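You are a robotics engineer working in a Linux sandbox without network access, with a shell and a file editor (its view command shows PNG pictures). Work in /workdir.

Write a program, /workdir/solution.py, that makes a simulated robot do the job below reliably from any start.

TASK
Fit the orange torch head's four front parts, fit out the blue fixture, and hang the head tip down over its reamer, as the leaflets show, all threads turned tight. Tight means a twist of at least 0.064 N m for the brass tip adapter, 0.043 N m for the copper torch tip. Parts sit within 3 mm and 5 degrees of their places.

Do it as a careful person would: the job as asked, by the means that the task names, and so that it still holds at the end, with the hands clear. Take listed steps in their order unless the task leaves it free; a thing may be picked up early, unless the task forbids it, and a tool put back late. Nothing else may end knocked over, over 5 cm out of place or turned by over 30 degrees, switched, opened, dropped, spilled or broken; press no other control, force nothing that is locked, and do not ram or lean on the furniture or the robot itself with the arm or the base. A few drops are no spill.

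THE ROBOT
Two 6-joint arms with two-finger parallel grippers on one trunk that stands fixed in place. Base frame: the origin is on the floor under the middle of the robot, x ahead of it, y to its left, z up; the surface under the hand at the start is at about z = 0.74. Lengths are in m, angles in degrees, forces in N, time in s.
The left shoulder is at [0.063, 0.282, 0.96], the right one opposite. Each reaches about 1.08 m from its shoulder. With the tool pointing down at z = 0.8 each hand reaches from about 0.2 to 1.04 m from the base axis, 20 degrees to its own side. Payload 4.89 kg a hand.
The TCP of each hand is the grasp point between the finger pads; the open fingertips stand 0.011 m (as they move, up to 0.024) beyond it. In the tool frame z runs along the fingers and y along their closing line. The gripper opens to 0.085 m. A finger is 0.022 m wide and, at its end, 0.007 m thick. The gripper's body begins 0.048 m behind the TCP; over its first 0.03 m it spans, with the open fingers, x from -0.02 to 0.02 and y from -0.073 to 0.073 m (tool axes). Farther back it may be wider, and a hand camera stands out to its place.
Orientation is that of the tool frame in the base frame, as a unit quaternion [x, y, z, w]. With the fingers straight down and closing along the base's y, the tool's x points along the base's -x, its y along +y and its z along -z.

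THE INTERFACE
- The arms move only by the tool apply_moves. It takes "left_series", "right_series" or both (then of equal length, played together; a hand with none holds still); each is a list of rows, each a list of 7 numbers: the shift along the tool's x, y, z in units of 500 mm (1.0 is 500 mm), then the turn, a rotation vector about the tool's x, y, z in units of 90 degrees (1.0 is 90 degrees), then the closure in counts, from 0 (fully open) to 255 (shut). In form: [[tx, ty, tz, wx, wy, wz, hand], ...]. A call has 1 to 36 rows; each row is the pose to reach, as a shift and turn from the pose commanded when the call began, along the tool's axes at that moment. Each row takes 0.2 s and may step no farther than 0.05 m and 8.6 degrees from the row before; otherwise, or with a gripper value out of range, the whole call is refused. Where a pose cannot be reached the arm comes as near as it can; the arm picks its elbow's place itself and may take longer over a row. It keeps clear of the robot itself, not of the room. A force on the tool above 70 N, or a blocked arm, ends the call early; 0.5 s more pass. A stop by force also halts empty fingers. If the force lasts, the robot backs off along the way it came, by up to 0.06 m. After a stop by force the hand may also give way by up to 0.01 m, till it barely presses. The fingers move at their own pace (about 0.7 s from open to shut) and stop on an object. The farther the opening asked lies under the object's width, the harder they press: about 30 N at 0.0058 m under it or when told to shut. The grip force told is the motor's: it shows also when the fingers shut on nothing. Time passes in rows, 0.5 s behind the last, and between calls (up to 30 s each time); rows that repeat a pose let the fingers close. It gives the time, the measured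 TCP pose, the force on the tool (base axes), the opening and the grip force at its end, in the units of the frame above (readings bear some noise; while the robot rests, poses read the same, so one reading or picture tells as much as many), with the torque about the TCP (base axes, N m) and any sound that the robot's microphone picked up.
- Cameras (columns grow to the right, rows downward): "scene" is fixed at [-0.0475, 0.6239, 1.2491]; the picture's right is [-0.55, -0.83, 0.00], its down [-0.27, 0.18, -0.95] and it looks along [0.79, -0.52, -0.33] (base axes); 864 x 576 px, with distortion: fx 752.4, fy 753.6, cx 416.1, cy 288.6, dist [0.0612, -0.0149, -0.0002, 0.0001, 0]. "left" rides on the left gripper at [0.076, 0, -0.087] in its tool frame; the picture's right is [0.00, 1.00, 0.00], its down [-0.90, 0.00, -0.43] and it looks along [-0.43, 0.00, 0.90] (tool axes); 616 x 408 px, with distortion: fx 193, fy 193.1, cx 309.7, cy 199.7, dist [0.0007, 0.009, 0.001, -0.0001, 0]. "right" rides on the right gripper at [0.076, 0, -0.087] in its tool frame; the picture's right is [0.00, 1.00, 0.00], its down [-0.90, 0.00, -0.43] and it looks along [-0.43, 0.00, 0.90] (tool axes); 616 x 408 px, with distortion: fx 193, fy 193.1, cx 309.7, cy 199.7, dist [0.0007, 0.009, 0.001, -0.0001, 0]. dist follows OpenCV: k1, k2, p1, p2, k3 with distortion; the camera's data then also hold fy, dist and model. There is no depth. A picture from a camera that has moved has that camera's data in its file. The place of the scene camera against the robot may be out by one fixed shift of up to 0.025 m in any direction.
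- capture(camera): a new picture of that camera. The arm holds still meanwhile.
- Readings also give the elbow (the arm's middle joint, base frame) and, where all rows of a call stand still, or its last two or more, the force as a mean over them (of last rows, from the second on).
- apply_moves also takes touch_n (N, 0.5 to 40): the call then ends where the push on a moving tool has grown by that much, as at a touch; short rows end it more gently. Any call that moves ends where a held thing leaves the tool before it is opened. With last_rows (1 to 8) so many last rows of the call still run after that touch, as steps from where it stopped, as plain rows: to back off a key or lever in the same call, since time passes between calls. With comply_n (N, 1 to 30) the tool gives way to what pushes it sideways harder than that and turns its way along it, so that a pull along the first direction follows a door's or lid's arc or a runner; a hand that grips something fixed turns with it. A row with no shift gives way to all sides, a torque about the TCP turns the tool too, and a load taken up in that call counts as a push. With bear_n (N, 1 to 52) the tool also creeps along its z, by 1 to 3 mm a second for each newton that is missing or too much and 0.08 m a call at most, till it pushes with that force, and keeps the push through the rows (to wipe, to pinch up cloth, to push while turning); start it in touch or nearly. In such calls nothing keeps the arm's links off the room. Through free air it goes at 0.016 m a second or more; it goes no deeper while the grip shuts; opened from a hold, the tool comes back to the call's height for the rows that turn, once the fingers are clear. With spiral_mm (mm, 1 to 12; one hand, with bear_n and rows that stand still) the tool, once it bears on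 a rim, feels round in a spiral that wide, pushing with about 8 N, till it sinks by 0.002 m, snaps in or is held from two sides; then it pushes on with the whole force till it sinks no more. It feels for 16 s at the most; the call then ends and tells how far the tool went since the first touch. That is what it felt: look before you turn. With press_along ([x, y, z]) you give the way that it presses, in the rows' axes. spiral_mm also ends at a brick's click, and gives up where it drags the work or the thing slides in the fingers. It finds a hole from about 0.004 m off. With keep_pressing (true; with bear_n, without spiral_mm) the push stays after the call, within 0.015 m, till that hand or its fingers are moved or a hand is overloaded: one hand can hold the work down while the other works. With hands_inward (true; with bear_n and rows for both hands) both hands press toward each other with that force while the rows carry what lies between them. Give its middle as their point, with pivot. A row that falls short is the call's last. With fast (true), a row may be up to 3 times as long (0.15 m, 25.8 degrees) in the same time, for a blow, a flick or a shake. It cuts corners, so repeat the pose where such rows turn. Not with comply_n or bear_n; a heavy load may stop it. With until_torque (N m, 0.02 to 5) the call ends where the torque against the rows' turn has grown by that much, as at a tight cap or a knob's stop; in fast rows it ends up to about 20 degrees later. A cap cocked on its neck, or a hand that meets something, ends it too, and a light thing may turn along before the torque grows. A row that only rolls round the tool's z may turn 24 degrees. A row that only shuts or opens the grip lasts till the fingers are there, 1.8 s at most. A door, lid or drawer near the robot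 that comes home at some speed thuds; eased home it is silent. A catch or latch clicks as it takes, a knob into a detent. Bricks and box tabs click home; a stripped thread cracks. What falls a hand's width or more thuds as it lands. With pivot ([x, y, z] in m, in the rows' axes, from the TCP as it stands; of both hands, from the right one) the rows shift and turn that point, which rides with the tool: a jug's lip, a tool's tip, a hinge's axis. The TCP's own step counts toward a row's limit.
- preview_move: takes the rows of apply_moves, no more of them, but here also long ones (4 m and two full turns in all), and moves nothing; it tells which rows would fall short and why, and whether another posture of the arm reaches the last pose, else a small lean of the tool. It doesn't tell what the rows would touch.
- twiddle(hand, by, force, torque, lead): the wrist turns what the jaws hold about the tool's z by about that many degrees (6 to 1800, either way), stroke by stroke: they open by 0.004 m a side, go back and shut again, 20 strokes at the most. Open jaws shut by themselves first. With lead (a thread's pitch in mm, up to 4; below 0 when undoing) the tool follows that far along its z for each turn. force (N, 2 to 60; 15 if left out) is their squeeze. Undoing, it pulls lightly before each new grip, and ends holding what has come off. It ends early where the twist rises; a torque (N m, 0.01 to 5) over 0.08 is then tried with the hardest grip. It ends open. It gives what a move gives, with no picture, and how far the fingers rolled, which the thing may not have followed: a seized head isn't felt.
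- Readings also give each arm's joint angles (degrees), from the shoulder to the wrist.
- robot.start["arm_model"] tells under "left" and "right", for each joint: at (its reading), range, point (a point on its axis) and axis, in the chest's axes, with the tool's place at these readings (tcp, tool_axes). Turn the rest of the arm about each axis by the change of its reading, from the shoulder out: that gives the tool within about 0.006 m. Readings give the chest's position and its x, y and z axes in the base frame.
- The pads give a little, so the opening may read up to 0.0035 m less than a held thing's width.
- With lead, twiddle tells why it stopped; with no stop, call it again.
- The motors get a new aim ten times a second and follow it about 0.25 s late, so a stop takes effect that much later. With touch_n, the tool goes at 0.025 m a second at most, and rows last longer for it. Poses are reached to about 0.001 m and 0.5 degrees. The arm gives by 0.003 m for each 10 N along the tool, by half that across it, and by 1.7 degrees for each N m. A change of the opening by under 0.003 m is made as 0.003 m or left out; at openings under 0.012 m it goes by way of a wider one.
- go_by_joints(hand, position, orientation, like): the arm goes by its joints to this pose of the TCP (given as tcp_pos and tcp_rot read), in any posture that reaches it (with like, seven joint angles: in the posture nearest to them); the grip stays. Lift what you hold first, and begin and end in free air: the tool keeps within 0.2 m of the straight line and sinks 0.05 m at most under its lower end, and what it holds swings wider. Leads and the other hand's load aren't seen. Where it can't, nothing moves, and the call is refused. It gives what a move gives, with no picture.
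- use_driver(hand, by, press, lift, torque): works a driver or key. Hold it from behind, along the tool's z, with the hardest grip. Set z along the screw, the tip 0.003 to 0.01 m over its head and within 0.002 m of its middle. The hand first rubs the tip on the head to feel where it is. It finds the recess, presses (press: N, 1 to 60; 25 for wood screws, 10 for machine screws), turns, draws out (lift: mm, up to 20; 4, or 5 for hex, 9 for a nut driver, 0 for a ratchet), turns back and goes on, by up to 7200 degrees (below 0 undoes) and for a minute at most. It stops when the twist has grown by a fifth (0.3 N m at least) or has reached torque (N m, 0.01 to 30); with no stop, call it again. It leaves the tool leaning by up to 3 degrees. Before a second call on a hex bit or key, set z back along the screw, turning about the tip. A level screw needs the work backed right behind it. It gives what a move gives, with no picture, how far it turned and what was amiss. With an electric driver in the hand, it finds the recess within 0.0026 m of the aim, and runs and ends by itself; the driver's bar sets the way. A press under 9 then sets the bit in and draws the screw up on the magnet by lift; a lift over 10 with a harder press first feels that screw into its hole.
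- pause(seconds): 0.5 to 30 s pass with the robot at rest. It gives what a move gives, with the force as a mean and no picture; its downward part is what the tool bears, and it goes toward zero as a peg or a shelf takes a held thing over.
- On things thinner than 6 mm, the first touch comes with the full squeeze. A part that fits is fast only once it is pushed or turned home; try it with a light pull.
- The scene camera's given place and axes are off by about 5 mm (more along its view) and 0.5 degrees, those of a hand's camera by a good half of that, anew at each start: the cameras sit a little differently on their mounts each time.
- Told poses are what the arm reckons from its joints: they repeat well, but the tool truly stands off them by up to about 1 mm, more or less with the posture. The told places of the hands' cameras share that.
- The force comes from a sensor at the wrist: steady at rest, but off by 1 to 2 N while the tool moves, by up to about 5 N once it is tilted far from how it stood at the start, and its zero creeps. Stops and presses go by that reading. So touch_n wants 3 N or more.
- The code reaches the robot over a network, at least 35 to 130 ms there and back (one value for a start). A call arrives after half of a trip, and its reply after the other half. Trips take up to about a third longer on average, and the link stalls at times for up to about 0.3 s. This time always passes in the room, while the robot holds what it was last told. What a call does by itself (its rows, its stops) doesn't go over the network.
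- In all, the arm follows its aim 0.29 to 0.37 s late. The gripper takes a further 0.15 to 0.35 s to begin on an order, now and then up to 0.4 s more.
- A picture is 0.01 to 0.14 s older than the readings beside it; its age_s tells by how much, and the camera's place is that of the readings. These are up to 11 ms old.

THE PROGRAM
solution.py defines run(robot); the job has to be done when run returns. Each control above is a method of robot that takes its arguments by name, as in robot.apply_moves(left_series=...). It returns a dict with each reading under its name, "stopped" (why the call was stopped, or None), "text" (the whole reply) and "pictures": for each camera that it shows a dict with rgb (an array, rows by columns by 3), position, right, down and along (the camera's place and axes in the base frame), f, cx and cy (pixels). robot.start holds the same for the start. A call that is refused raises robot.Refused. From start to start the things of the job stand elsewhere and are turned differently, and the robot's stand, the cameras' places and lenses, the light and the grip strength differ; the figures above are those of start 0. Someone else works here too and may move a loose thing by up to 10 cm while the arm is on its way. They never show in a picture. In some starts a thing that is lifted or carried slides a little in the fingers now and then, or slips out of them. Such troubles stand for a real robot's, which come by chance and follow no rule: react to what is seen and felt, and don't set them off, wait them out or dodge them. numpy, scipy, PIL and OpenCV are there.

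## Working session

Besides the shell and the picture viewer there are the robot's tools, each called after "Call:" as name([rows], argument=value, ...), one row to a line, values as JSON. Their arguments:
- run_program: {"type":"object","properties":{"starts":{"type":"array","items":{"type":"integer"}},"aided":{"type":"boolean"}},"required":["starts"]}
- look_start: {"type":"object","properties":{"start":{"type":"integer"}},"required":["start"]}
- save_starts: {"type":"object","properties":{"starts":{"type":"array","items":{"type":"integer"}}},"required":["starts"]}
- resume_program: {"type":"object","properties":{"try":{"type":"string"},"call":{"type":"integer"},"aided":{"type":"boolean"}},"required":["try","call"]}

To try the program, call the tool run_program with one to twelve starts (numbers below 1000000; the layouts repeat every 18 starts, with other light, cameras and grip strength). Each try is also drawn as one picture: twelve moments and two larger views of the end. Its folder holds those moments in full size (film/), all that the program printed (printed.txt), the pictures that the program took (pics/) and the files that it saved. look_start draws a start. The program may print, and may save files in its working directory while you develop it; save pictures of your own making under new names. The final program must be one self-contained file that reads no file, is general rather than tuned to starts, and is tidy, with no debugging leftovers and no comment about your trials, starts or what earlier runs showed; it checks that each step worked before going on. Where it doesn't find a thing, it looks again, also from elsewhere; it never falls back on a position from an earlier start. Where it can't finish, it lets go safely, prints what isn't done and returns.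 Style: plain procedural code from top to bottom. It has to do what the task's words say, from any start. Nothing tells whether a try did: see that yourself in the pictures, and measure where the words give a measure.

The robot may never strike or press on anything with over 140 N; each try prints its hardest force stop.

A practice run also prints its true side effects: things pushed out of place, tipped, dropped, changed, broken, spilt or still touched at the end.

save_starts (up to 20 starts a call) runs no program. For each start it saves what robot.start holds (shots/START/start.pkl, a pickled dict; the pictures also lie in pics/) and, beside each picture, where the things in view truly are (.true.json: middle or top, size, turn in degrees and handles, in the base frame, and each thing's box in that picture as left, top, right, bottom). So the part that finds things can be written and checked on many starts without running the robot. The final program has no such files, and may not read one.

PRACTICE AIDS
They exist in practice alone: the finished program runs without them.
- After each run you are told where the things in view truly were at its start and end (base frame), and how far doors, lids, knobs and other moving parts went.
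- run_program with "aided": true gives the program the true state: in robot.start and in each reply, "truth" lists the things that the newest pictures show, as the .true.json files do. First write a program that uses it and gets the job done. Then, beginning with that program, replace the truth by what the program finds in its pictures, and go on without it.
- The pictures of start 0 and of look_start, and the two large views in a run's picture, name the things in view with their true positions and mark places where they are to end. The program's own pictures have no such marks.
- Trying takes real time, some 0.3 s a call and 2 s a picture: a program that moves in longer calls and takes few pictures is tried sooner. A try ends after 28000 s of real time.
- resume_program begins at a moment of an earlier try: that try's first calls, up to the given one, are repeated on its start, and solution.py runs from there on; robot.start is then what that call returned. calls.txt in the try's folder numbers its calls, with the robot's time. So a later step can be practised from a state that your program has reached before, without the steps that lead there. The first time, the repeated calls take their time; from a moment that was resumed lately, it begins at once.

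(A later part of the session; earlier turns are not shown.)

```bash
cd /workdir && cat src/d_*.py src/g_*.py
```

```text
# ---------------------------------------------------------------- clearance

TRUNK = (pose([0, 0, 0.6]), np.array([0.11, 0.6]))
ROOMY = 0.03


def fingertip(width):
    """How far the fingertips stand beyond the TCP at this opening."""
    return np.sqrt(0.0575 ** 2 - (0.037 - (WIDEST - width) / 2) ** 2) - 0.033


def chain(start, end, radius, count):
    """A row of balls, each as x, y, z and radius."""
    return np.c_[np.linspace(start, end, count), np.full(count, radius)]


@functools.cache
def finger_balls(width):
    inner, tip = width / 2, fingertip(width)
    rows = []
    for x in (-0.009, 0, 0.009):
        rows.append(chain([x, inner + 0.002, tip - 0.002], [x, inner + 0.002, tip - 0.036], 0.002, 7))
        rows.append(chain([x, inner + 0.0055, tip - 0.002], [x, inner + 0.012, tip - 0.036], 0.002, 7))
    one = np.vstack(rows)
    return np.vstack([one, one * [1, -1, 1, 1]])


@functools.cache
def body_balls(width):
    inner, tip = width / 2, fingertip(width)
    rows = []
    for x in (-0.008, 0.008):
        rows.append(chain([x, inner + 0.012, tip - 0.042], [x, inner + 0.025, tip - 0.052], 0.007, 3))
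        rows.append(chain([x, inner + 0.025, tip - 0.052], [x, 0.058, -0.085], 0.008, 6))
        rows.append(chain([1.5 * x, inner + 0.009, tip - 0.046], [1.5 * x, 0.013, -0.077], 0.008, 6))
    one = np.vstack(rows)
    return np.vstack([one, one * [1, -1, 1, 1],
                      chain([0, -0.02, -0.085], [0, 0.02, -0.085], 0.026, 3),
                      chain([0, 0, -0.105], [0, 0, -0.26], 0.044, 8),
                      chain([0.082, 0, -0.1], [0.082, 0, -0.1], 0.032, 1),
                      chain([0.045, 0, -0.13], [0.065, 0, -0.12], 0.022, 2)])


def arm_balls(hand, joints):
    arm = arms[hand]
    points, across = arm["points"], arm["axes"][1]
    frames = link_frames(hand, joints)
    wrist = arm["tool"][:3, 3] - arm["tool_length"] * arm["tool"][:3, 2]
    inner_elbow = points[2] + across * (across @ (points[1] - points[2]))
    links = [(1, points[1], inner_elbow, 0.062, 8), (2, inner_elbow, points[2], 0.065, 3),
             (2, points[2], points[3], 0.048, 12),
             (2, points[3] + 0.02 * unit(points[3] - points[4]), points[4], 0.047, 6),
             (3, points[4] + 0.02 * unit(points[4] - wrist), wrist, 0.047, 5)]
    return np.vstack([chain(into_base(frames[k], a), into_base(frames[k], b), radius, count)
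                      for k, a, b, radius, count in links])


def placed(frame, balls):
    return np.c_[into_base(frame, balls[:, :3]), balls[:, 3]]


def lowest(frame, balls):
    return np.min(into_base(frame, balls[:, :3])[:, 2] - balls[:, 3])


def distance_to(solid, points):
    """Signed distance to a box (three half sizes) or a cylinder (radius and half length)."""
    frame, half = solid
    x, y, z = np.abs(frame[:3, :3].T @ (points - frame[:3, 3]).T)
    over = np.array([np.sqrt(x * x + y * y), z] if len(half) == 2 else [x, y, z]) - half[:, None]
    return np.linalg.norm(np.maximum(over, 0), axis=0) + np.minimum(over.max(0), 0)


def gaps(balls, solids):
    """The distance from the balls to each solid, as far as it is less than roomy."""
    middle = balls[:, :3].mean(0)
    reach = np.max(np.linalg.norm(balls[:, :3] - middle, axis=1) + balls[:, 3]) + ROOMY
    return np.array([min(ROOMY, np.min(distance_to(solid, balls[:, :3]) - balls[:, 3]))
                     if math.dist(solid[0][:3, 3], middle) - math.hypot(*solid[1]) < reach else ROOMY for solid in solids])


@functools.cache
def hand_balls(*widths):
    return np.vstack([balls(width) for width in widths for balls in (finger_balls, body_balls)])


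def travelling_balls(load):
    """The hand with its load or, if empty, at any opening."""
    if load is None:
        return hand_balls(0, WIDEST / 2, WIDEST)
    return np.vstack([hand_balls(load["width"]), placed(load["grip"], hull_of(load["kind"]))])


def parking_pose(hand):
    return pose([0.4, 0.52 if hand == "left" else -0.52, TABLE + 0.38], FINGERS_DOWN)


def parked_solids(hand):
    """One box round an arm that waits in its parking pose."""
    tool = parking_pose(hand)
    balls = np.vstack([placed(tool, hand_balls(WIDEST)), arm_balls(hand, joints_for(hand, tool))])
    frame = pose(axes=turn(UP, angle_about(UP, EX, tool[:3, 3] - arms[hand]["points"][0])))
    low, high = (pick(into_frame(frame, balls[:, :3]) + side * balls[:, 3:], 0) for pick, side in ((np.min, -1), (np.max, 1)))
    return [(frame @ pose((low + high) / 2), (high - low) / 2 + 0.01)]


def gaps_at(hand, tool, balls, solids):
    """The clearances of the arm and of balls that ride on the tool; below zero if the pose is out of reach."""
    joints = joints_for(hand, tool)
    solids = solids + arms[other(hand)]["parked"]
    if joints is None:
        return np.full(len(solids) + 1, -1.0)
    arm, balls = arm_balls(hand, joints) + [0, 0, 0, 0.008], placed(tool, balls)
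    return np.r_[np.minimum(gaps(balls, solids), gaps(arm[-16:], solids)), gaps(np.vstack([arm[-16:], balls[::5]]), [TRUNK])]


def obstacles(*without):
    """All that stands in the way, but for the given parts."""
    return world["furniture"] + part_solids(*without)


def part_solids(*without):
    return [solid for part in world["parts"] if part["frame"] is not None and not any(part is one for one in without)
            for solid in solids_of(part["kind"], part["frame"])]


# ---------------------------------------------------------------- moving

def note(reply):
    latest.update(reply)
    world["clicked"] = world["clicked"] or "snap" in reply["text"] or "click" in reply["text"]
    return reply


def closure_for(width):
    return float(np.clip(255 * (1 - width / WIDEST), 0, 255))


def follow(robot, hand, way, width=None, **options):
    """Take the tool through the poses of a way; returns the last reply."""
    if width is not None:
        arms[hand]["closure"] = closure_for(width)
    for first in range(0, len(way), 36):
        start = tool_pose(hand)
        changes = [difference(start, tool) for tool in way[first:first + 36]]
        rows = [[*map(float, change[:3] / 0.5), *map(float, change[3:] / (np.pi / 2)), arms[hand]["closure"]]
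                for change in changes]
        reply = note(robot.apply_moves(**{hand + "_series": rows}, **options))
        if reply["stopped"]:
            break
    return reply


def swing(hand, start, end):
    """Poses from start to end with all joints turning evenly, or None if either is out of reach."""
    first, last = joints_for(hand, start), joints_for(hand, end)
    if first is None or last is None:
        return None
    count = len(straight(start, end))
    while True:
        way = [pose_at(hand, first + (last - first) * k / count) for k in range(1, count)] + [end]
        if all(len(straight(a, b, 0.045, 7.8)) == 1 for a, b in zip([start] + way, way)):
            return way
        count += 1 + count // 6


def drawn_in(hand, tool, distance):
    """A pose that is far out, brought nearer to the shoulder."""
    outward = (tool[:3, 3] - arms[hand]["points"][1]) * [1, 1, 0]
    return shifted(tool, -unit(outward) * distance * (np.linalg.norm(outward) > 0.5))


def find_way(hand, start, end, solids, load):
    """A clear way between two poses: up, across above the loose things, and down."""
    balls = travelling_balls(load)
    ends = [(tool, gaps_at(hand, tool, balls, solids).min()) for tool in (start, end)]
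    least = min(0.004, ends[0][1] - 0.001, ends[1][1] - 0.001)
    far = np.linalg.norm((end - start)[:2, 3]) > 0.03
    best, best_cost = None, np.inf
    for back in (0.0, 0.08, 0.16):
        for clearance in (0.0, 0.07, 0.135, 0.19, 0.25, 0.3, 0.36, 0.44)[2 * far:]:
            rise, fall = (shifted(drawn_in(hand, tool, back), UP * max(0, TABLE + clearance - lowest(tool, balls)))
                          for tool in (start, end))
            across = swing(hand, rise, fall)
            if across is None:
                continue
            way = straight(start, rise) + across + straight(fall, end)
            cost = plain = 0.01 * len(way)
            for tool in way:
                clear = gaps_at(hand, tool, balls, solids).min()
                wanted = min(ROOMY, *(there + 0.2 * np.linalg.norm(difference(tool, near) * [1, 1, 1, 0.1, 0.1, 0.1])
                                     for near, there in ends))
                cost += np.inf if clear < least else max(0, wanted - clear) / max(clear, 0.002)
                if cost >= best_cost:
                    break
            if cost < plain + 0.2:
                return way
            if cost < best_cost:
                best, best_cost = way, cost
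    return best


def pass_along(robot, hand, way, width=None, **options):
    """Follow a way on which the hand should meet nothing."""
    if way is None:
        raise Trouble("there is no clear way for the %s hand" % hand)
    if follow(robot, hand, way, width, **options)["stopped"]:
        raise Trouble(latest["stopped"])


def way_to(hand, goal):
    return find_way(hand, tool_pose(hand), goal, obstacles(), arms[hand]["load"])


def park(robot, hand):
    if np.linalg.norm(difference(tool_pose(hand), parking_pose(hand))) > 0.05:
        pass_along(robot, hand, way_to(hand, parking_pose(hand)))


def travel(robot, hand, goal, width=None):
    park(robot, other(hand))
    pass_along(robot, hand, way_to(hand, goal), width)


def shift_by(robot, hand, shift, step=0.02):
    pass_along(robot, hand, straight(tool_pose(hand), shifted(tool_pose(hand), shift), step))


def set_opening(robot, hand, width):
    follow(robot, hand, [tool_pose(hand)], width)


# ---------------------------------------------------------------- choosing grasps

# Where the pads take a part: height on its axis, width there, and how far from that height they still may (mm).
GRIPS = {"head": (76, 52, 14), "torch": (76, 52, 8), "adapter": (18, 12, 10), "diffuser": (13, 20, 8), "tip": (18.5, 10, 6),
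         "nozzle": (36, 27, 12), "reserve": (36, 27, 12), "reamer": (32.5, 13.5, 3), "rest": (103, 52, 8),
         "spray cup": (20, 34, 4.5), "flask": (55, 38, 8), "spatter cup": (26, 50, 7)}
SIDE_GRIPS = {**GRIPS, "adapter": (16, 12, 9), "diffuser": (11, 20, 7), "tip": (15, 10, 5.5), "reamer": (19, 24.5, 4.5)}
# Shifts of the pads for cramped places: along the part, as a share of what it allows, and along the pads' own width.
DODGES = ((0, 0), (1, 0), (0, 0.006), (0, -0.006), (1, 0.006), (1, -0.006))
SIDE_DODGES = ((0, 0), (1, 0), (-1, 0), (2, 0), (-2, 0))
# How far the tool may lean from a part's axis when it takes the part to its seat, and when it sets it down on the table.
SEATING_LEANS = {"head": (45, 55, 38), "torch": (-90, -75, -105, -60)}
STANDING_LEANS = (0, -20, 20, -30, 30, -45, 45, -60, 60, -75, -90)
LAYING_LEANS = (-90, 90, -60, 60, -120, 120, -140, 140, 180)
# After how many degrees of spin a part's shape repeats.
PERIODS = {"head": 60, "spatter cup": 180}
# How much wider than the part the fingers may open, and the drawback of each choice.
ROOMS = {0.007: 2.8, 0.012: 1.0, 0.02: 0.0}
HOVER = 0.03
LIFT = 0.035
LEEWAY = 0.012


def grasp_on(kind, frame, lean, spin, dodge, to_stand):
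    """The tool's pose and the part's width for a grasp that leans from the part's axis and keeps the fingers off the ground."""
    height, width, play = np.array((SIDE_GRIPS if lean else GRIPS)[kind]) * MM
    if kind == "spatter cup":
        width -= 2 * CUP_STRETCH * MM * round(np.sin(np.radians(spin)) ** 2)
    fingers = finger_balls(width)
    tool = pose(UP * (height + dodge[0] * play), tool_axes(spin, lean)) @ pose([dodge[1], 0, max(0.008, width / 4) - fingertip(width)])
    tool = frame @ shifted(tool, UP * to_stand * max(0, 0.0035 - lowest(tool, fingers)))
    upward = unit(UP - lying(frame) * frame[2, 2] * frame[:3, 2])
    return shifted(tool, upward * max(0, lowest(frame, hull_of(kind)) + 0.002 - lowest(tool, fingers)) / upward[2]), width


def grasps_across(kind, frame, leans, to_stand):
    """All grasps across a part with these leans, each as its drawback, the tool's pose and the width."""
    for lean in leans:
        if lying(frame):
            spins = [np.degrees(np.arctan2(frame[2, 1], frame[2, 0])) + 180 * (lean > 0)]
        else:
            spins = range(0, 360, 90 if kind == "spatter cup" else 15)
        for spin, dodge in itertools.product(spins, SIDE_DODGES if lean else DODGES[:2] if kind in THREADS else DODGES):
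            tool, width = grasp_on(kind, frame, lean, spin, dodge, to_stand)
            if tool[2, 2] < 0.3 and gaps(placed(tool, body_balls(width)), solids_of(kind, frame)).min() > -0.002:
                yield lean ** 2 / 1500 + 1.5 * dodge[0] ** 2 + 3 * bool(dodge[1]), tool, width


def grasps_endwise(kind, frame):
    """All grasps on the two ends of a lying part."""
    yaw = angle_about(UP, EY, frame[:3, 2] * [1, 1, 0])
    fingers = finger_balls(length_of(kind))
    for about, aside in itertools.product((0, 180), (0, 0.008, -0.008)):
        tool = pose(middle_of(kind, frame), tool_axes(yaw + about)) @ pose(EX * aside)
        yield 3 * bool(aside), shifted(tool, UP * (lowest(frame, hull_of(kind)) + 0.002 - lowest(tool, fingers))), length_of(kind)


def backed(tool, distance):
    return tool @ pose(-UP * distance)


def standoff(kind, grip):
    """How far the tool has to draw back along its fingers to be well clear of a part."""
    return max(0.05, 0.05 - into_base(grip, UP * length_of(kind))[2] if grip[2, 2] < -0.85 else 0.03 + GRIPS[kind][1] * MM)


def awkwardness(hand, part, frame, grip, widths, way_up):
    """How cramped and how far out it is for the hand at a grasp, behind it and above it; infinite if it cannot be there."""
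    tool, way_back, solids = frame @ inverse(grip), standoff(part["kind"], grip), obstacles(part)
    least = ROOMY
    for there in (tool, backed(tool, way_back), shifted(tool, UP * way_up), backed(tool, way_back / 2), shifted(tool, UP * way_up / 3)):
        least = np.minimum(least, gaps_at(hand, there, hand_balls(*widths), solids))
        if least.min() < 0.001:
            return np.inf
    joints = joints_for(hand, tool)
    stretch = math.dist(backed(tool, arms[hand]["tool_length"])[:3, 3], arms[hand]["points"][1])
    return (np.sum(np.maximum(0.012 / least - 1, 0)) + 8 * max(0, stretch - 0.65) + abs(joints[5]) / 180
            + abs(abs(joints[4]) - 90) / 90)


def best_goal(part, grasp, frames, way_up):
    """Which of these poses of a held part suits the hand best; None if none will do."""
    widths = grasp["width"], grasp["width"] + LEEWAY
    costs = [awkwardness(grasp["hand"], part, frame, grasp["grip"], widths, way_up) for frame in frames]
    return frames[int(np.argmin(costs))] if min(costs, default=np.inf) < np.inf else None


def seat_of(part):
    return world["fixture"] @ pose(part["seat"], turn(EX, 180 * (part["kind"] == "torch")))


def hover_over(goal, part, grip, at_seat):
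    """The tool's pose from which a held part is lowered to its goal."""
    return shifted(goal, UP * (HOVER + at_seat * part["depth"])) @ inverse(grip)


def seat_goal(part, grasp):
    """The pose in which a held part is best put on its seat."""
    frames = [spun(seat_of(part), spin) for spin in range(0, 360, PERIODS.get(part["kind"], 15))]
    return best_goal(part, grasp, frames, part["depth"] + HOVER)


def free_spots(part):
    """The most open places on the table that both hands reach well."""
    spots = into_base(world["fixture"], level_grid(np.arange(-190, 200, 15), np.arange(-600, 350, 15), 0).reshape(-1, 3) * MM)
    room = np.min([distance_to(solid, spots + UP * height) for solid in obstacles(part)[1:] for height in (0.01, 0.06)], 0)
    merits = np.minimum(room, 0.09) - 0.12 * np.linalg.norm(spots[:, :2] - [0.55, 0], axis=1) - (room < 0.04)
    chosen = []
    for _ in range(5):
        chosen.append(spots[merits.argmax()])
        merits[np.linalg.norm(spots - chosen[-1], axis=1) < 0.08] = -np.inf
    return chosen


def table_frames(kind, grip, pitch, spot):
    """The poses of a held part that rests on a spot of the table while the tool leans by pitch."""
    frames = [pose(axes=tool_axes(yaw, pitch) @ grip[:3, :3]) for yaw in range(0, 360, 20)]
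    return [shifted(frame, spot - np.r_[middle_of(kind, frame)[:2], lowest(frame, hull_of(kind))]) for frame in frames]


def table_goal(part, grasp, standing, spots):
    """Where to set a held part down: upright, or else lying with its top toward the robot; None if there is no such place."""
    kind, grip = part["kind"], grasp["grip"]
    lean = np.degrees(np.arctan2(-grip[0, 2], -grip[2, 2]))
    pitch = lean if standing else lean - np.sign(lean) * LYING_TILTS.get(kind, [90])[0]
    if abs(grip[1, 2]) > 0.5 or abs(lean) > 170:
        pitch = 0
    for spot in spots:
        frames = [frame for frame in table_frames(kind, grip, pitch, spot) if (not lying(frame) or frame[0, 2] < -0.3)
                  and gaps(placed(frame, hull_of(kind)), obstacles(part)[1:]).min() > 0.015]
        goal = best_goal(part, grasp, frames, 0.04)
        if goal is not None:
            return goal
    return None


def best_first(part, candidates):
    """The possible ones among some grasps, for either hand, from the best to the worst."""
    kind, frame = part["kind"], part["frame"]
    rated = []
    waiting = [(drawback + angle_between(tool[:3, 2], -UP) ** 2 / 1500 + 0.3 * (hand == "right"), hand, inverse(tool) @ frame, width)
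               for drawback, tool, width in candidates for hand in HANDS]
    for drawback, hand, grip, width in sorted(waiting, key=lambda one: one[0]):
        while rated and rated[0]["cost"] < drawback + 0.7:
            yield rated.pop(0)
        costs = {}
        for room, penalty in ROOMS.items():
            if np.inf not in costs:
                costs[awkwardness(hand, part, frame, grip, (width, min(width + room, WIDEST)), LIFT) + penalty] = room
        if min(costs) < np.inf:
            rated.append({"cost": drawback + min(costs), "kind": kind, "hand": hand, "grip": grip, "width": width, "room": costs[min(costs)]})
            rated.sort(key=lambda grasp: grasp["cost"])
    yield from rated


def choose_grasp(part, for_seat):
    """How to take a part: so that it can go to its seat if possible, else so that it can be stood up, or at least laid, elsewhere."""
    kind, frame, spots = part["kind"], part["frame"], free_spots(part)
    choices = [("seat", grasps_across(kind, frame, SEATING_LEANS.get(kind, (0,)) if for_seat else (), True)),
               ("stand", grasps_across(kind, frame, STANDING_LEANS, True)), ("lay", grasps_across(kind, frame, LAYING_LEANS, False))]
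    if lying(frame) and length_of(kind) < WIDEST - LEEWAY:
        choices.append(("lay", grasps_endwise(kind, frame)))
    for purpose, candidates in choices:
        hopeless = []
        for grasp in best_first(part, candidates):
            hand, grip = grasp["hand"], grasp["grip"]
            if any(hand == one["hand"] and np.allclose(grip[:, 2:], one["grip"][:, 2:], atol=1e-4) for one in hopeless):
                continue
            goal = seat_goal(part, grasp) if purpose == "seat" else table_goal(part, grasp, purpose == "stand", spots)
            if goal is None:
                hopeless += [grasp] * (kind not in PERIODS)
            elif find_way(hand, shifted(frame, UP * LIFT) @ inverse(grip), hover_over(goal, part, grip, purpose == "seat"),
                          obstacles(part), grasp):
                return dict(grasp, purpose=purpose)
    return None
```

```bash
cd /workdir && cat src/h_*.py
```

```text
# ---------------------------------------------------------------- handling

def lose(part, place):
    part.update(frame=None, last=place, seated=False, fast=False)


def holds(hand):
    return latest[hand + "_width"] > 0.003


def held_frame(hand):
    return tool_pose(hand) @ arms[hand]["load"]["grip"]


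def lower_end(kind, frame):
    return into_base(frame, UP * length_of(kind) * (frame[2, 2] < 0))


def touching(robot, hand, way, push):
    """Follow a way till the tool meets something; tells whether it did."""
    stopped = follow(robot, hand, way, touch_n=push)["stopped"]
    if stopped and "as was asked" not in stopped:
        raise Trouble(stopped)
    return bool(stopped)


def lower(robot, hand, distance, push):
    """Go slowly straight down; tells whether the tool met something."""
    legs = max(1, int(np.ceil(distance / 0.028)))
    return any(touching(robot, hand, straight(tool_pose(hand), shifted(tool_pose(hand), -UP * distance / legs), 0.0008), push)
               for _ in range(legs))


def centre(robot, hand, point, spot):
    """Bring a point that rides on the tool over a spot, keeping its height."""
    for gain in (0.9, 0.6, 0.6):
        miss = (spot - into_base(tool_pose(hand), point)) * [1, 1, 0]
        if np.linalg.norm(miss) < 0.0005 or touching(robot, hand, [shifted(tool_pose(hand), gain * miss)], 8):
            break


def close_in(robot, hand, tool):
    """Bring the open fingers along their own line to a grasp."""
    ahead = backed(tool, max(0, -into_frame(tool, tool_pose(hand)[:3, 3])[2] - 0.02))
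    pass_along(robot, hand, straight(tool_pose(hand), ahead, 0.01))
    centre(robot, hand, np.zeros(3), ahead[:3, 3])
    touching(robot, hand, straight(ahead, tool, 0.004), 6)
    if math.dist(tool_pose(hand)[:3, 3], tool[:3, 3]) > 0.003:
        pass_along(robot, hand, straight(tool_pose(hand), backed(ahead, 0.02), 0.02))
        raise Trouble("the fingers met something")


def check_neighbours(view, part):
    """Forget the places of loose parts that a picture ought to show but does not."""
    eye = camera_of(view)[:3, 3]
    for one in world["parts"]:
        if one is not part and one["frame"] is not None and not one["seated"]:
            points = into_base(one["frame"], skin_of(one["kind"])[0])
            if math.dist(points.mean(0), eye) < 0.3 and blocked(eye, points, obstacles(one)).mean() < 0.3:
                rest = unexplained(view, part_solids(one))
                if in_the_open(rest, project(rest, points)).mean() > 0.9 and resting_fit([rest], one["kind"], one["frame"])[1] < GONE:
                    lose(one, points.mean(0))


def aim_at(view, part):
    """The pose of a part that is about to be taken, as the picture shows it, and the tool's pose for taking it."""
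    kind, tool = part["kind"], part["frame"] @ inverse(part["grip"])
    frame, score = resting_fit([unexplained(view, part_solids(part))], kind, part["frame"], 0.0025)
    if score < 0.8 * PASSABLE.get(kind, 0.3):
        lose(part, middle_of(kind, frame))
        raise Trouble("it is no longer where it was")
    if kind == "spatter cup" or lying(frame):
        return frame, frame @ inverse(part["grip"])
    tool = shifted(tool, (frame - part["frame"])[:3, 3])
    if kind in THREADS and part["purpose"] == "seat":
        on_flats = spun(tool, wrapped(angle_about(-UP, tool[:3, 0], frame[:3, 0]), 60))
        widths = part["width"], part["width"] + part["room"]
        if awkwardness(part["hand"], part, frame, inverse(on_flats) @ frame, widths, LIFT) < part["cost"] + 1:
            return frame, on_flats
    return frame, tool


def squeezed(kind, grip):
    """A part's pose in the tool's frame once the pads have centred and squared it."""
    axis = grip[:3, 2] if abs(grip[1, 2]) > 0.5 else unit(grip[:3, 2] * [1, 0, 1])
    return pose(middle_of(kind, grip) * [1, 0, 1] - axis * length_of(kind) / 2,
                Rotation.from_rotvec(np.cross(grip[:3, 2], axis)).as_matrix() @ grip[:3, :3])


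def pick_up(robot, part, grasp):
    part.update(grasp)
    kind, hand = part["kind"], part["hand"]
    before = backed(part["frame"] @ inverse(part["grip"]), standoff(kind, part["grip"]))
    travel(robot, hand, before, part["width"] + part["room"])
    view = look(robot, hand)
    check_neighbours(view, part)
    frame, tool = aim_at(view, part)
    lose(part, middle_of(kind, frame))
    close_in(robot, hand, tool)
    set_opening(robot, hand, 0)
    if abs(latest[hand + "_width"] - part["width"]) > 0.0045:
        set_opening(robot, hand, part["width"] + part["room"])
        pass_along(robot, hand, straight(tool_pose(hand), before, 0.02))
        raise Trouble("the fingers did not close on it")
    arms[hand]["load"] = part
    part["grip"] = taken = squeezed(kind, inverse(tool_pose(hand)) @ frame)
    for _ in range(3 * (kind in HEAVY)):
        shift_by(robot, hand, UP * LIFT / 3, 0.004)
        check_grip(look(robot, hand), part)
        if math.dist(part["grip"][:3, 3], taken[:3, 3]) > 0.015:
            lower(robot, hand, LIFT + 0.005, 5)
            let_go(robot, part)
            raise Trouble("it slid in the fingers")
    if kind not in HEAVY:
        shift_by(robot, hand, UP * LIFT, 0.007)


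def check_grip(view, part):
    """See how the part sits in the fingers, whether as it was taken or slid."""
    kind, hand = part["kind"], part["hand"]
    tool, frame = tool_pose(hand), held_frame(hand)
    if not holds(hand):
        raise Trouble("it has left the fingers")
    axis = frame[:3, 2]
    across = unit(np.cross(tool[:3, 1], axis))
    pivot = pose(frame[:3, 3] + axis * into_frame(frame, tool[:3, 3])[2], np.c_[across, np.cross(axis, across), axis])
    swivel = 0.3 * (kind in THREADS)
    if kind in HEAVY:
        frame = head_spun_right([view], frame)
    taken, share = fit_part([view], kind, frame, [0.0008, 0.0004, 0.0004, 0.004, 0.008, swivel], pivot=pivot)
    count = int(length_of(kind) / 0.024)
    fits = [(taken, share + 0.18)] + [
        fit_part([view], kind, shifted(frame, 0.007 * k * axis), [0.003, 0.0004, 0.003, 0.004, 0.12, swivel], pivot=pivot)
        for k in range(-count, count + 1)]
    add_clues(view)
    frame, _ = max(fits, key=lambda fit: fit[1] + likeness([view], kind, fit[0])[0] - 3 * math.dist(fit[0][:3, 3], taken[:3, 3]))
    part["grip"] = inverse(tool) @ (head_spun_right([view], frame) if kind in HEAVY else frame)


def let_go(robot, part):
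    hand = part["hand"]
    part["frame"], arms[hand]["load"] = held_frame(hand), None
    set_opening(robot, hand, part["width"] + LEEWAY)
    shift_by(robot, hand, -tool_pose(hand)[:3, 2] * standoff(part["kind"], part["grip"]), 0.012)


def set_down(robot, part):
    """Put a held part on a free spot of the table, upright if that can be done."""
    hand, spots = part["hand"], free_spots(part)
    goals = (table_goal(part, part, standing, spots) for standing in (True, False))
    goal = next((goal for goal in goals if goal is not None), None)
    if goal is None:
        raise Trouble("there is no free spot for it")
    travel(robot, hand, hover_over(goal, part, part["grip"], False))
    check_grip(look(robot, hand), part)
    tool = spun(goal, np.degrees(difference(goal, held_frame(hand))[5])) @ inverse(part["grip"])
    touching(robot, hand, straight(tool_pose(hand), shifted(tool, UP * 0.005), 0.003, 3), 5)
    lower(robot, hand, 0.012, 3)
    let_go(robot, part)
    part["frame"] = shifted(goal, (part["frame"] - goal)[:3, 3] * [1, 1, 0])


def part_of_kind(kind):
    return next(part for part in world["parts"] if part["kind"] == kind)


def seat_in_view(view, part):
    """Where the picture shows the middle of a held part's seat."""
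    held = solids_of(part["kind"], held_frame(part["hand"]))
    if part["kind"] not in GUIDES:
        frame, _ = fit_fixture(part["hand"], [view], world["fixture"], (3, 2, 1.5, 1.5), held + part_solids(), calibrate=False)
        return into_base(frame, part["seat"])
    guide = part_of_kind(GUIDES[part["kind"]])
    top = UP * length_of(guide["kind"])
    frame, _ = fit_part([view], guide["kind"], guide["frame"], [0.0015, 0.0015, 0.0002, 0.006, 0.006, 0.3 * (guide["kind"] in THREADS)],
                        held + obstacles(guide), pose(into_base(guide["frame"], top)))
    return np.r_[into_base(frame, top)[:2], seat_of(part)[2, 3]]


def feel_in(robot, part, seat):
    """Lower a held part onto its seat; where it lands on the rim, lift it and try right beside."""
    kind, hand = part["kind"], part["hand"]
    end, aim = into_frame(seat @ inverse(part["grip"]), lower_end(kind, seat)), lower_end(kind, seat)
    pass_along(robot, hand, straight(tool_pose(hand), shifted(seat, UP * (part["depth"] + 0.005)) @ inverse(part["grip"]), 0.008, 3))
    pattern = level_grid(np.arange(-6, 6.1, 0.25), np.arange(-6, 6.1, 0.25), 0).reshape(-1, 3)
    pattern = pattern[np.argsort(np.linalg.norm(pattern, axis=1))] * part["step"]
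    spots, ledge = aim + pattern, part["depth"]
    for _ in range(24):
        centre(robot, hand, end, spots[0])
        lower(robot, hand, into_base(tool_pose(hand), end)[2] - aim[2] + 0.005, 6)
        reached = into_base(tool_pose(hand), end)
        if reached[2] - aim[2] < part["home"]:
            return
        if reached[2] - aim[2] < ledge - 0.004:
            spots, ledge = reached + pattern, reached[2] - aim[2]
        for tried, apart in ((spots[0], 0.5), (reached, 0.9)):
            spots = spots[np.linalg.norm((spots - tried)[:, :2], axis=1) > apart * part["step"]]
        shift_by(robot, hand, UP * 0.003)
    raise Trouble("it would not go onto its seat")


def put_on_seat(robot, part):
    kind, hand = part["kind"], part["hand"]
    seat = seat_goal(part, part)
    if seat is None:
        raise Trouble("the hand cannot get to its seat")
    travel(robot, hand, hover_over(seat, part, part["grip"], True))
    view = look(robot, hand)
    check_grip(view, part)
    spin = np.degrees(difference(seat, held_frame(hand))[5])
    seat = pose(seat_in_view(view, part), spun(seat, spin - wrapped(spin, PERIODS.get(kind, 1e-6)))[:3, :3])
    part["yaw"] = angle_about(UP, -EX, tool_pose(hand)[:3, 0] * [1, 1, 0])
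    if (kind in THREADS and tilt_of(part["grip"]) < 176) or best_goal(part, part, [seat], part["depth"]) is None:
        raise Trouble("it sits askew in the fingers")
    world["clicked"] = False
    feel_in(robot, part, seat)
    part["seated"] = True
    if kind in THREADS:
        note(robot.twiddle(hand=hand, by=300, force=20, torque=THREADS[kind], lead=PITCH))
    let_go(robot, part)


def check_seat(robot, part):
    """Look whether a part sits on its seat, and where exactly."""
    kind, view = part["kind"], look(robot, part["hand"])
    frame, share = fit_part([view], kind, part["frame"], [0.001, 0.001, 0.0005, 0.01, 0.01, 0.3 * (kind in THREADS)], obstacles(part))
    if share < 0.25:
        lose(part, middle_of(kind, frame))
        raise Trouble("it is not on its seat")
    part["frame"] = frame


def above(part, height, width):
    """The tool's pose with the fingertips at a height on a seated part's axis."""
    return pose(into_base(part["frame"], UP * height) + UP * fingertip(width), tool_axes(part["yaw"]))


def screw_tight(robot, part):
    """Turn a seated part till a fresh grip meets the full twist at once."""
    kind, hand = part["kind"], part["hand"]
    tool = above(part, GRIPS[kind][0] * MM - 0.008, part["width"])
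    travel(robot, hand, backed(tool, 0.05), part["width"] + LEEWAY)
    close_in(robot, hand, tool)
    for _ in range(5):
        reply = note(robot.twiddle(hand=hand, by=900, force=20, torque=THREADS[kind], lead=PITCH))
        tight = "torque asked" in (reply["stopped"] or "") and reply["fingers rolled"] < 60
        if tight:
            break
    set_opening(robot, hand, part["width"] + LEEWAY)
    shift_by(robot, hand, UP * 0.05, 0.012)
    if not tight:
        raise Trouble("its thread did not come tight")


def press_home(robot, part):
    """Push a seated part down with the fingertips till it clicks."""
    kind, hand = part["kind"], part["hand"]
    tool = above(part, length_of(kind), CLICKS[kind])
    travel(robot, hand, backed(tool, 0.016), CLICKS[kind])
    centre(robot, hand, UP * fingertip(CLICKS[kind]), tool[:3, 3])
    if lower(robot, hand, 0.028, 4):
        for push in (22, 32):
            if not world["clicked"]:
                follow(robot, hand, [tool_pose(hand)] * 10, bear_n=push)
    proud = tool_pose(hand)[2, 3] - fingertip(CLICKS[kind]) - length_of(kind) - seat_of(part)[2, 3]
    shift_by(robot, hand, UP * 0.055, 0.012)
    if abs(proud) > (0.004 if world["clicked"] else 0.002):
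        raise Trouble("it did not click home")


def neighbours(part):
    """The loose parts near enough to a part to be in the hand's way, the nearest first."""
    hull = into_base(part["frame"], hull_of(part["kind"])[:, :3])
    loose = [one for one in world["parts"] if one is not part and one["frame"] is not None and not one["seated"]]
    apart = [min(distance_to(solid, hull).min() for solid in solids_of(one["kind"], one["frame"])) for one in loose]
    return [loose[k] for k in np.argsort(apart) if apart[k] < 0.07]


def fetch(robot, part):
    """Bring a part to its seat, or to where it is easier to take; if it is hemmed in, move a neighbour away."""
    for one in world["parts"]:
        if one["frame"] is None and (one is part or one["last"] is not None):
            find_again(robot, one)
    for one in [part] + neighbours(part):
        grasp = choose_grasp(one, one is part)
        if grasp is not None:
            pick_up(robot, one, grasp)
            (put_on_seat if grasp["purpose"] == "seat" else set_down)(robot, one)
            return
    lose(part, middle_of(part["kind"], part["frame"]))
    raise Trouble("no hand can take hold of it")


def fit(robot, part):
    """Do what is still to be done for one part."""
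    if not part["seated"]:
        fetch(robot, part)
    if part["seated"]:
        if part["kind"] in THREADS or part["kind"] in CLICKS:
            travel(robot, part["hand"], above(part, length_of(part["kind"]) + HOVER, part["width"]))
            check_seat(robot, part)
            (screw_tight if part["kind"] in THREADS else press_home)(robot, part)
            part["frame"][2, 3] = seat_of(part)[2, 3]
        check_seat(robot, part)
        part["fast"] = True


def free_hands(robot):
    """After trouble: set down what is still held, and note what has been dropped."""
    for hand in HANDS:
        part = arms[hand]["load"]
        if part is not None:
            note(robot.pause(seconds=1.0))
            if holds(hand):
                shift_by(robot, hand, UP * (part["depth"] + 0.02), 0.008)
                set_down(robot, part)
            else:
                lose(part, held_frame(hand)[:3, 3])
                arms[hand]["load"] = None


def keep_trying(robot, part):
    for _ in range(10):
        try:
            free_hands(robot)
            fit(robot, part)
        except Lost:
            raise
        except (Trouble, robot.Refused) as trouble:
            print("%s: %s" % (part["kind"], trouble))
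        if part["fast"]:
            return
    raise Trouble("the %s could not be fitted" % part["kind"])


# ---------------------------------------------------------------- the job

def prepare(robot):
    latest.update(robot.start)
    learn_arms(robot.start)
    for hand in HANDS:
        arms[hand]["parked"] = parked_solids(hand)
    steps = [{"kind": kind, "seat": np.array(seat) * MM, "depth": depth * MM, "home": home * MM, "step": step * MM,
              "frame": None, "last": None, "seated": False, "fast": False} for kind, seat, depth, home, step in JOB]
    world.update(steps=steps, parts=steps[:-1], leaflets=[], clicked=False)


def do_steps(robot):
    for part in world["steps"]:
        if part["kind"] == "torch":
            part["frame"] = world["steps"][0]["frame"]
            world["parts"] = world["steps"][5:]
        if part["kind"] == "head" and part["frame"] is not None and math.dist(part["frame"][:3, 3], seat_of(part)[:3, 3]) < 0.004:
            part.update(seated=True, fast=True)
        if not part["fast"]:
            keep_trying(robot, part)


def run(robot):
    prepare(robot)
    try:
        survey(robot)
        do_steps(robot)
    except (Trouble, robot.Refused) as trouble:
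        print("Stopped:", trouble)
    try:
        free_hands(robot)
        for hand in HANDS:
            park(robot, hand)
    except (Trouble, robot.Refused) as trouble:
        print("The hands could not be cleared:", trouble)
    left = [part["kind"] for part in world["steps"] if not part["fast"]]
    print("Not done: " + ", ".join(left) if left else "All done.")
```

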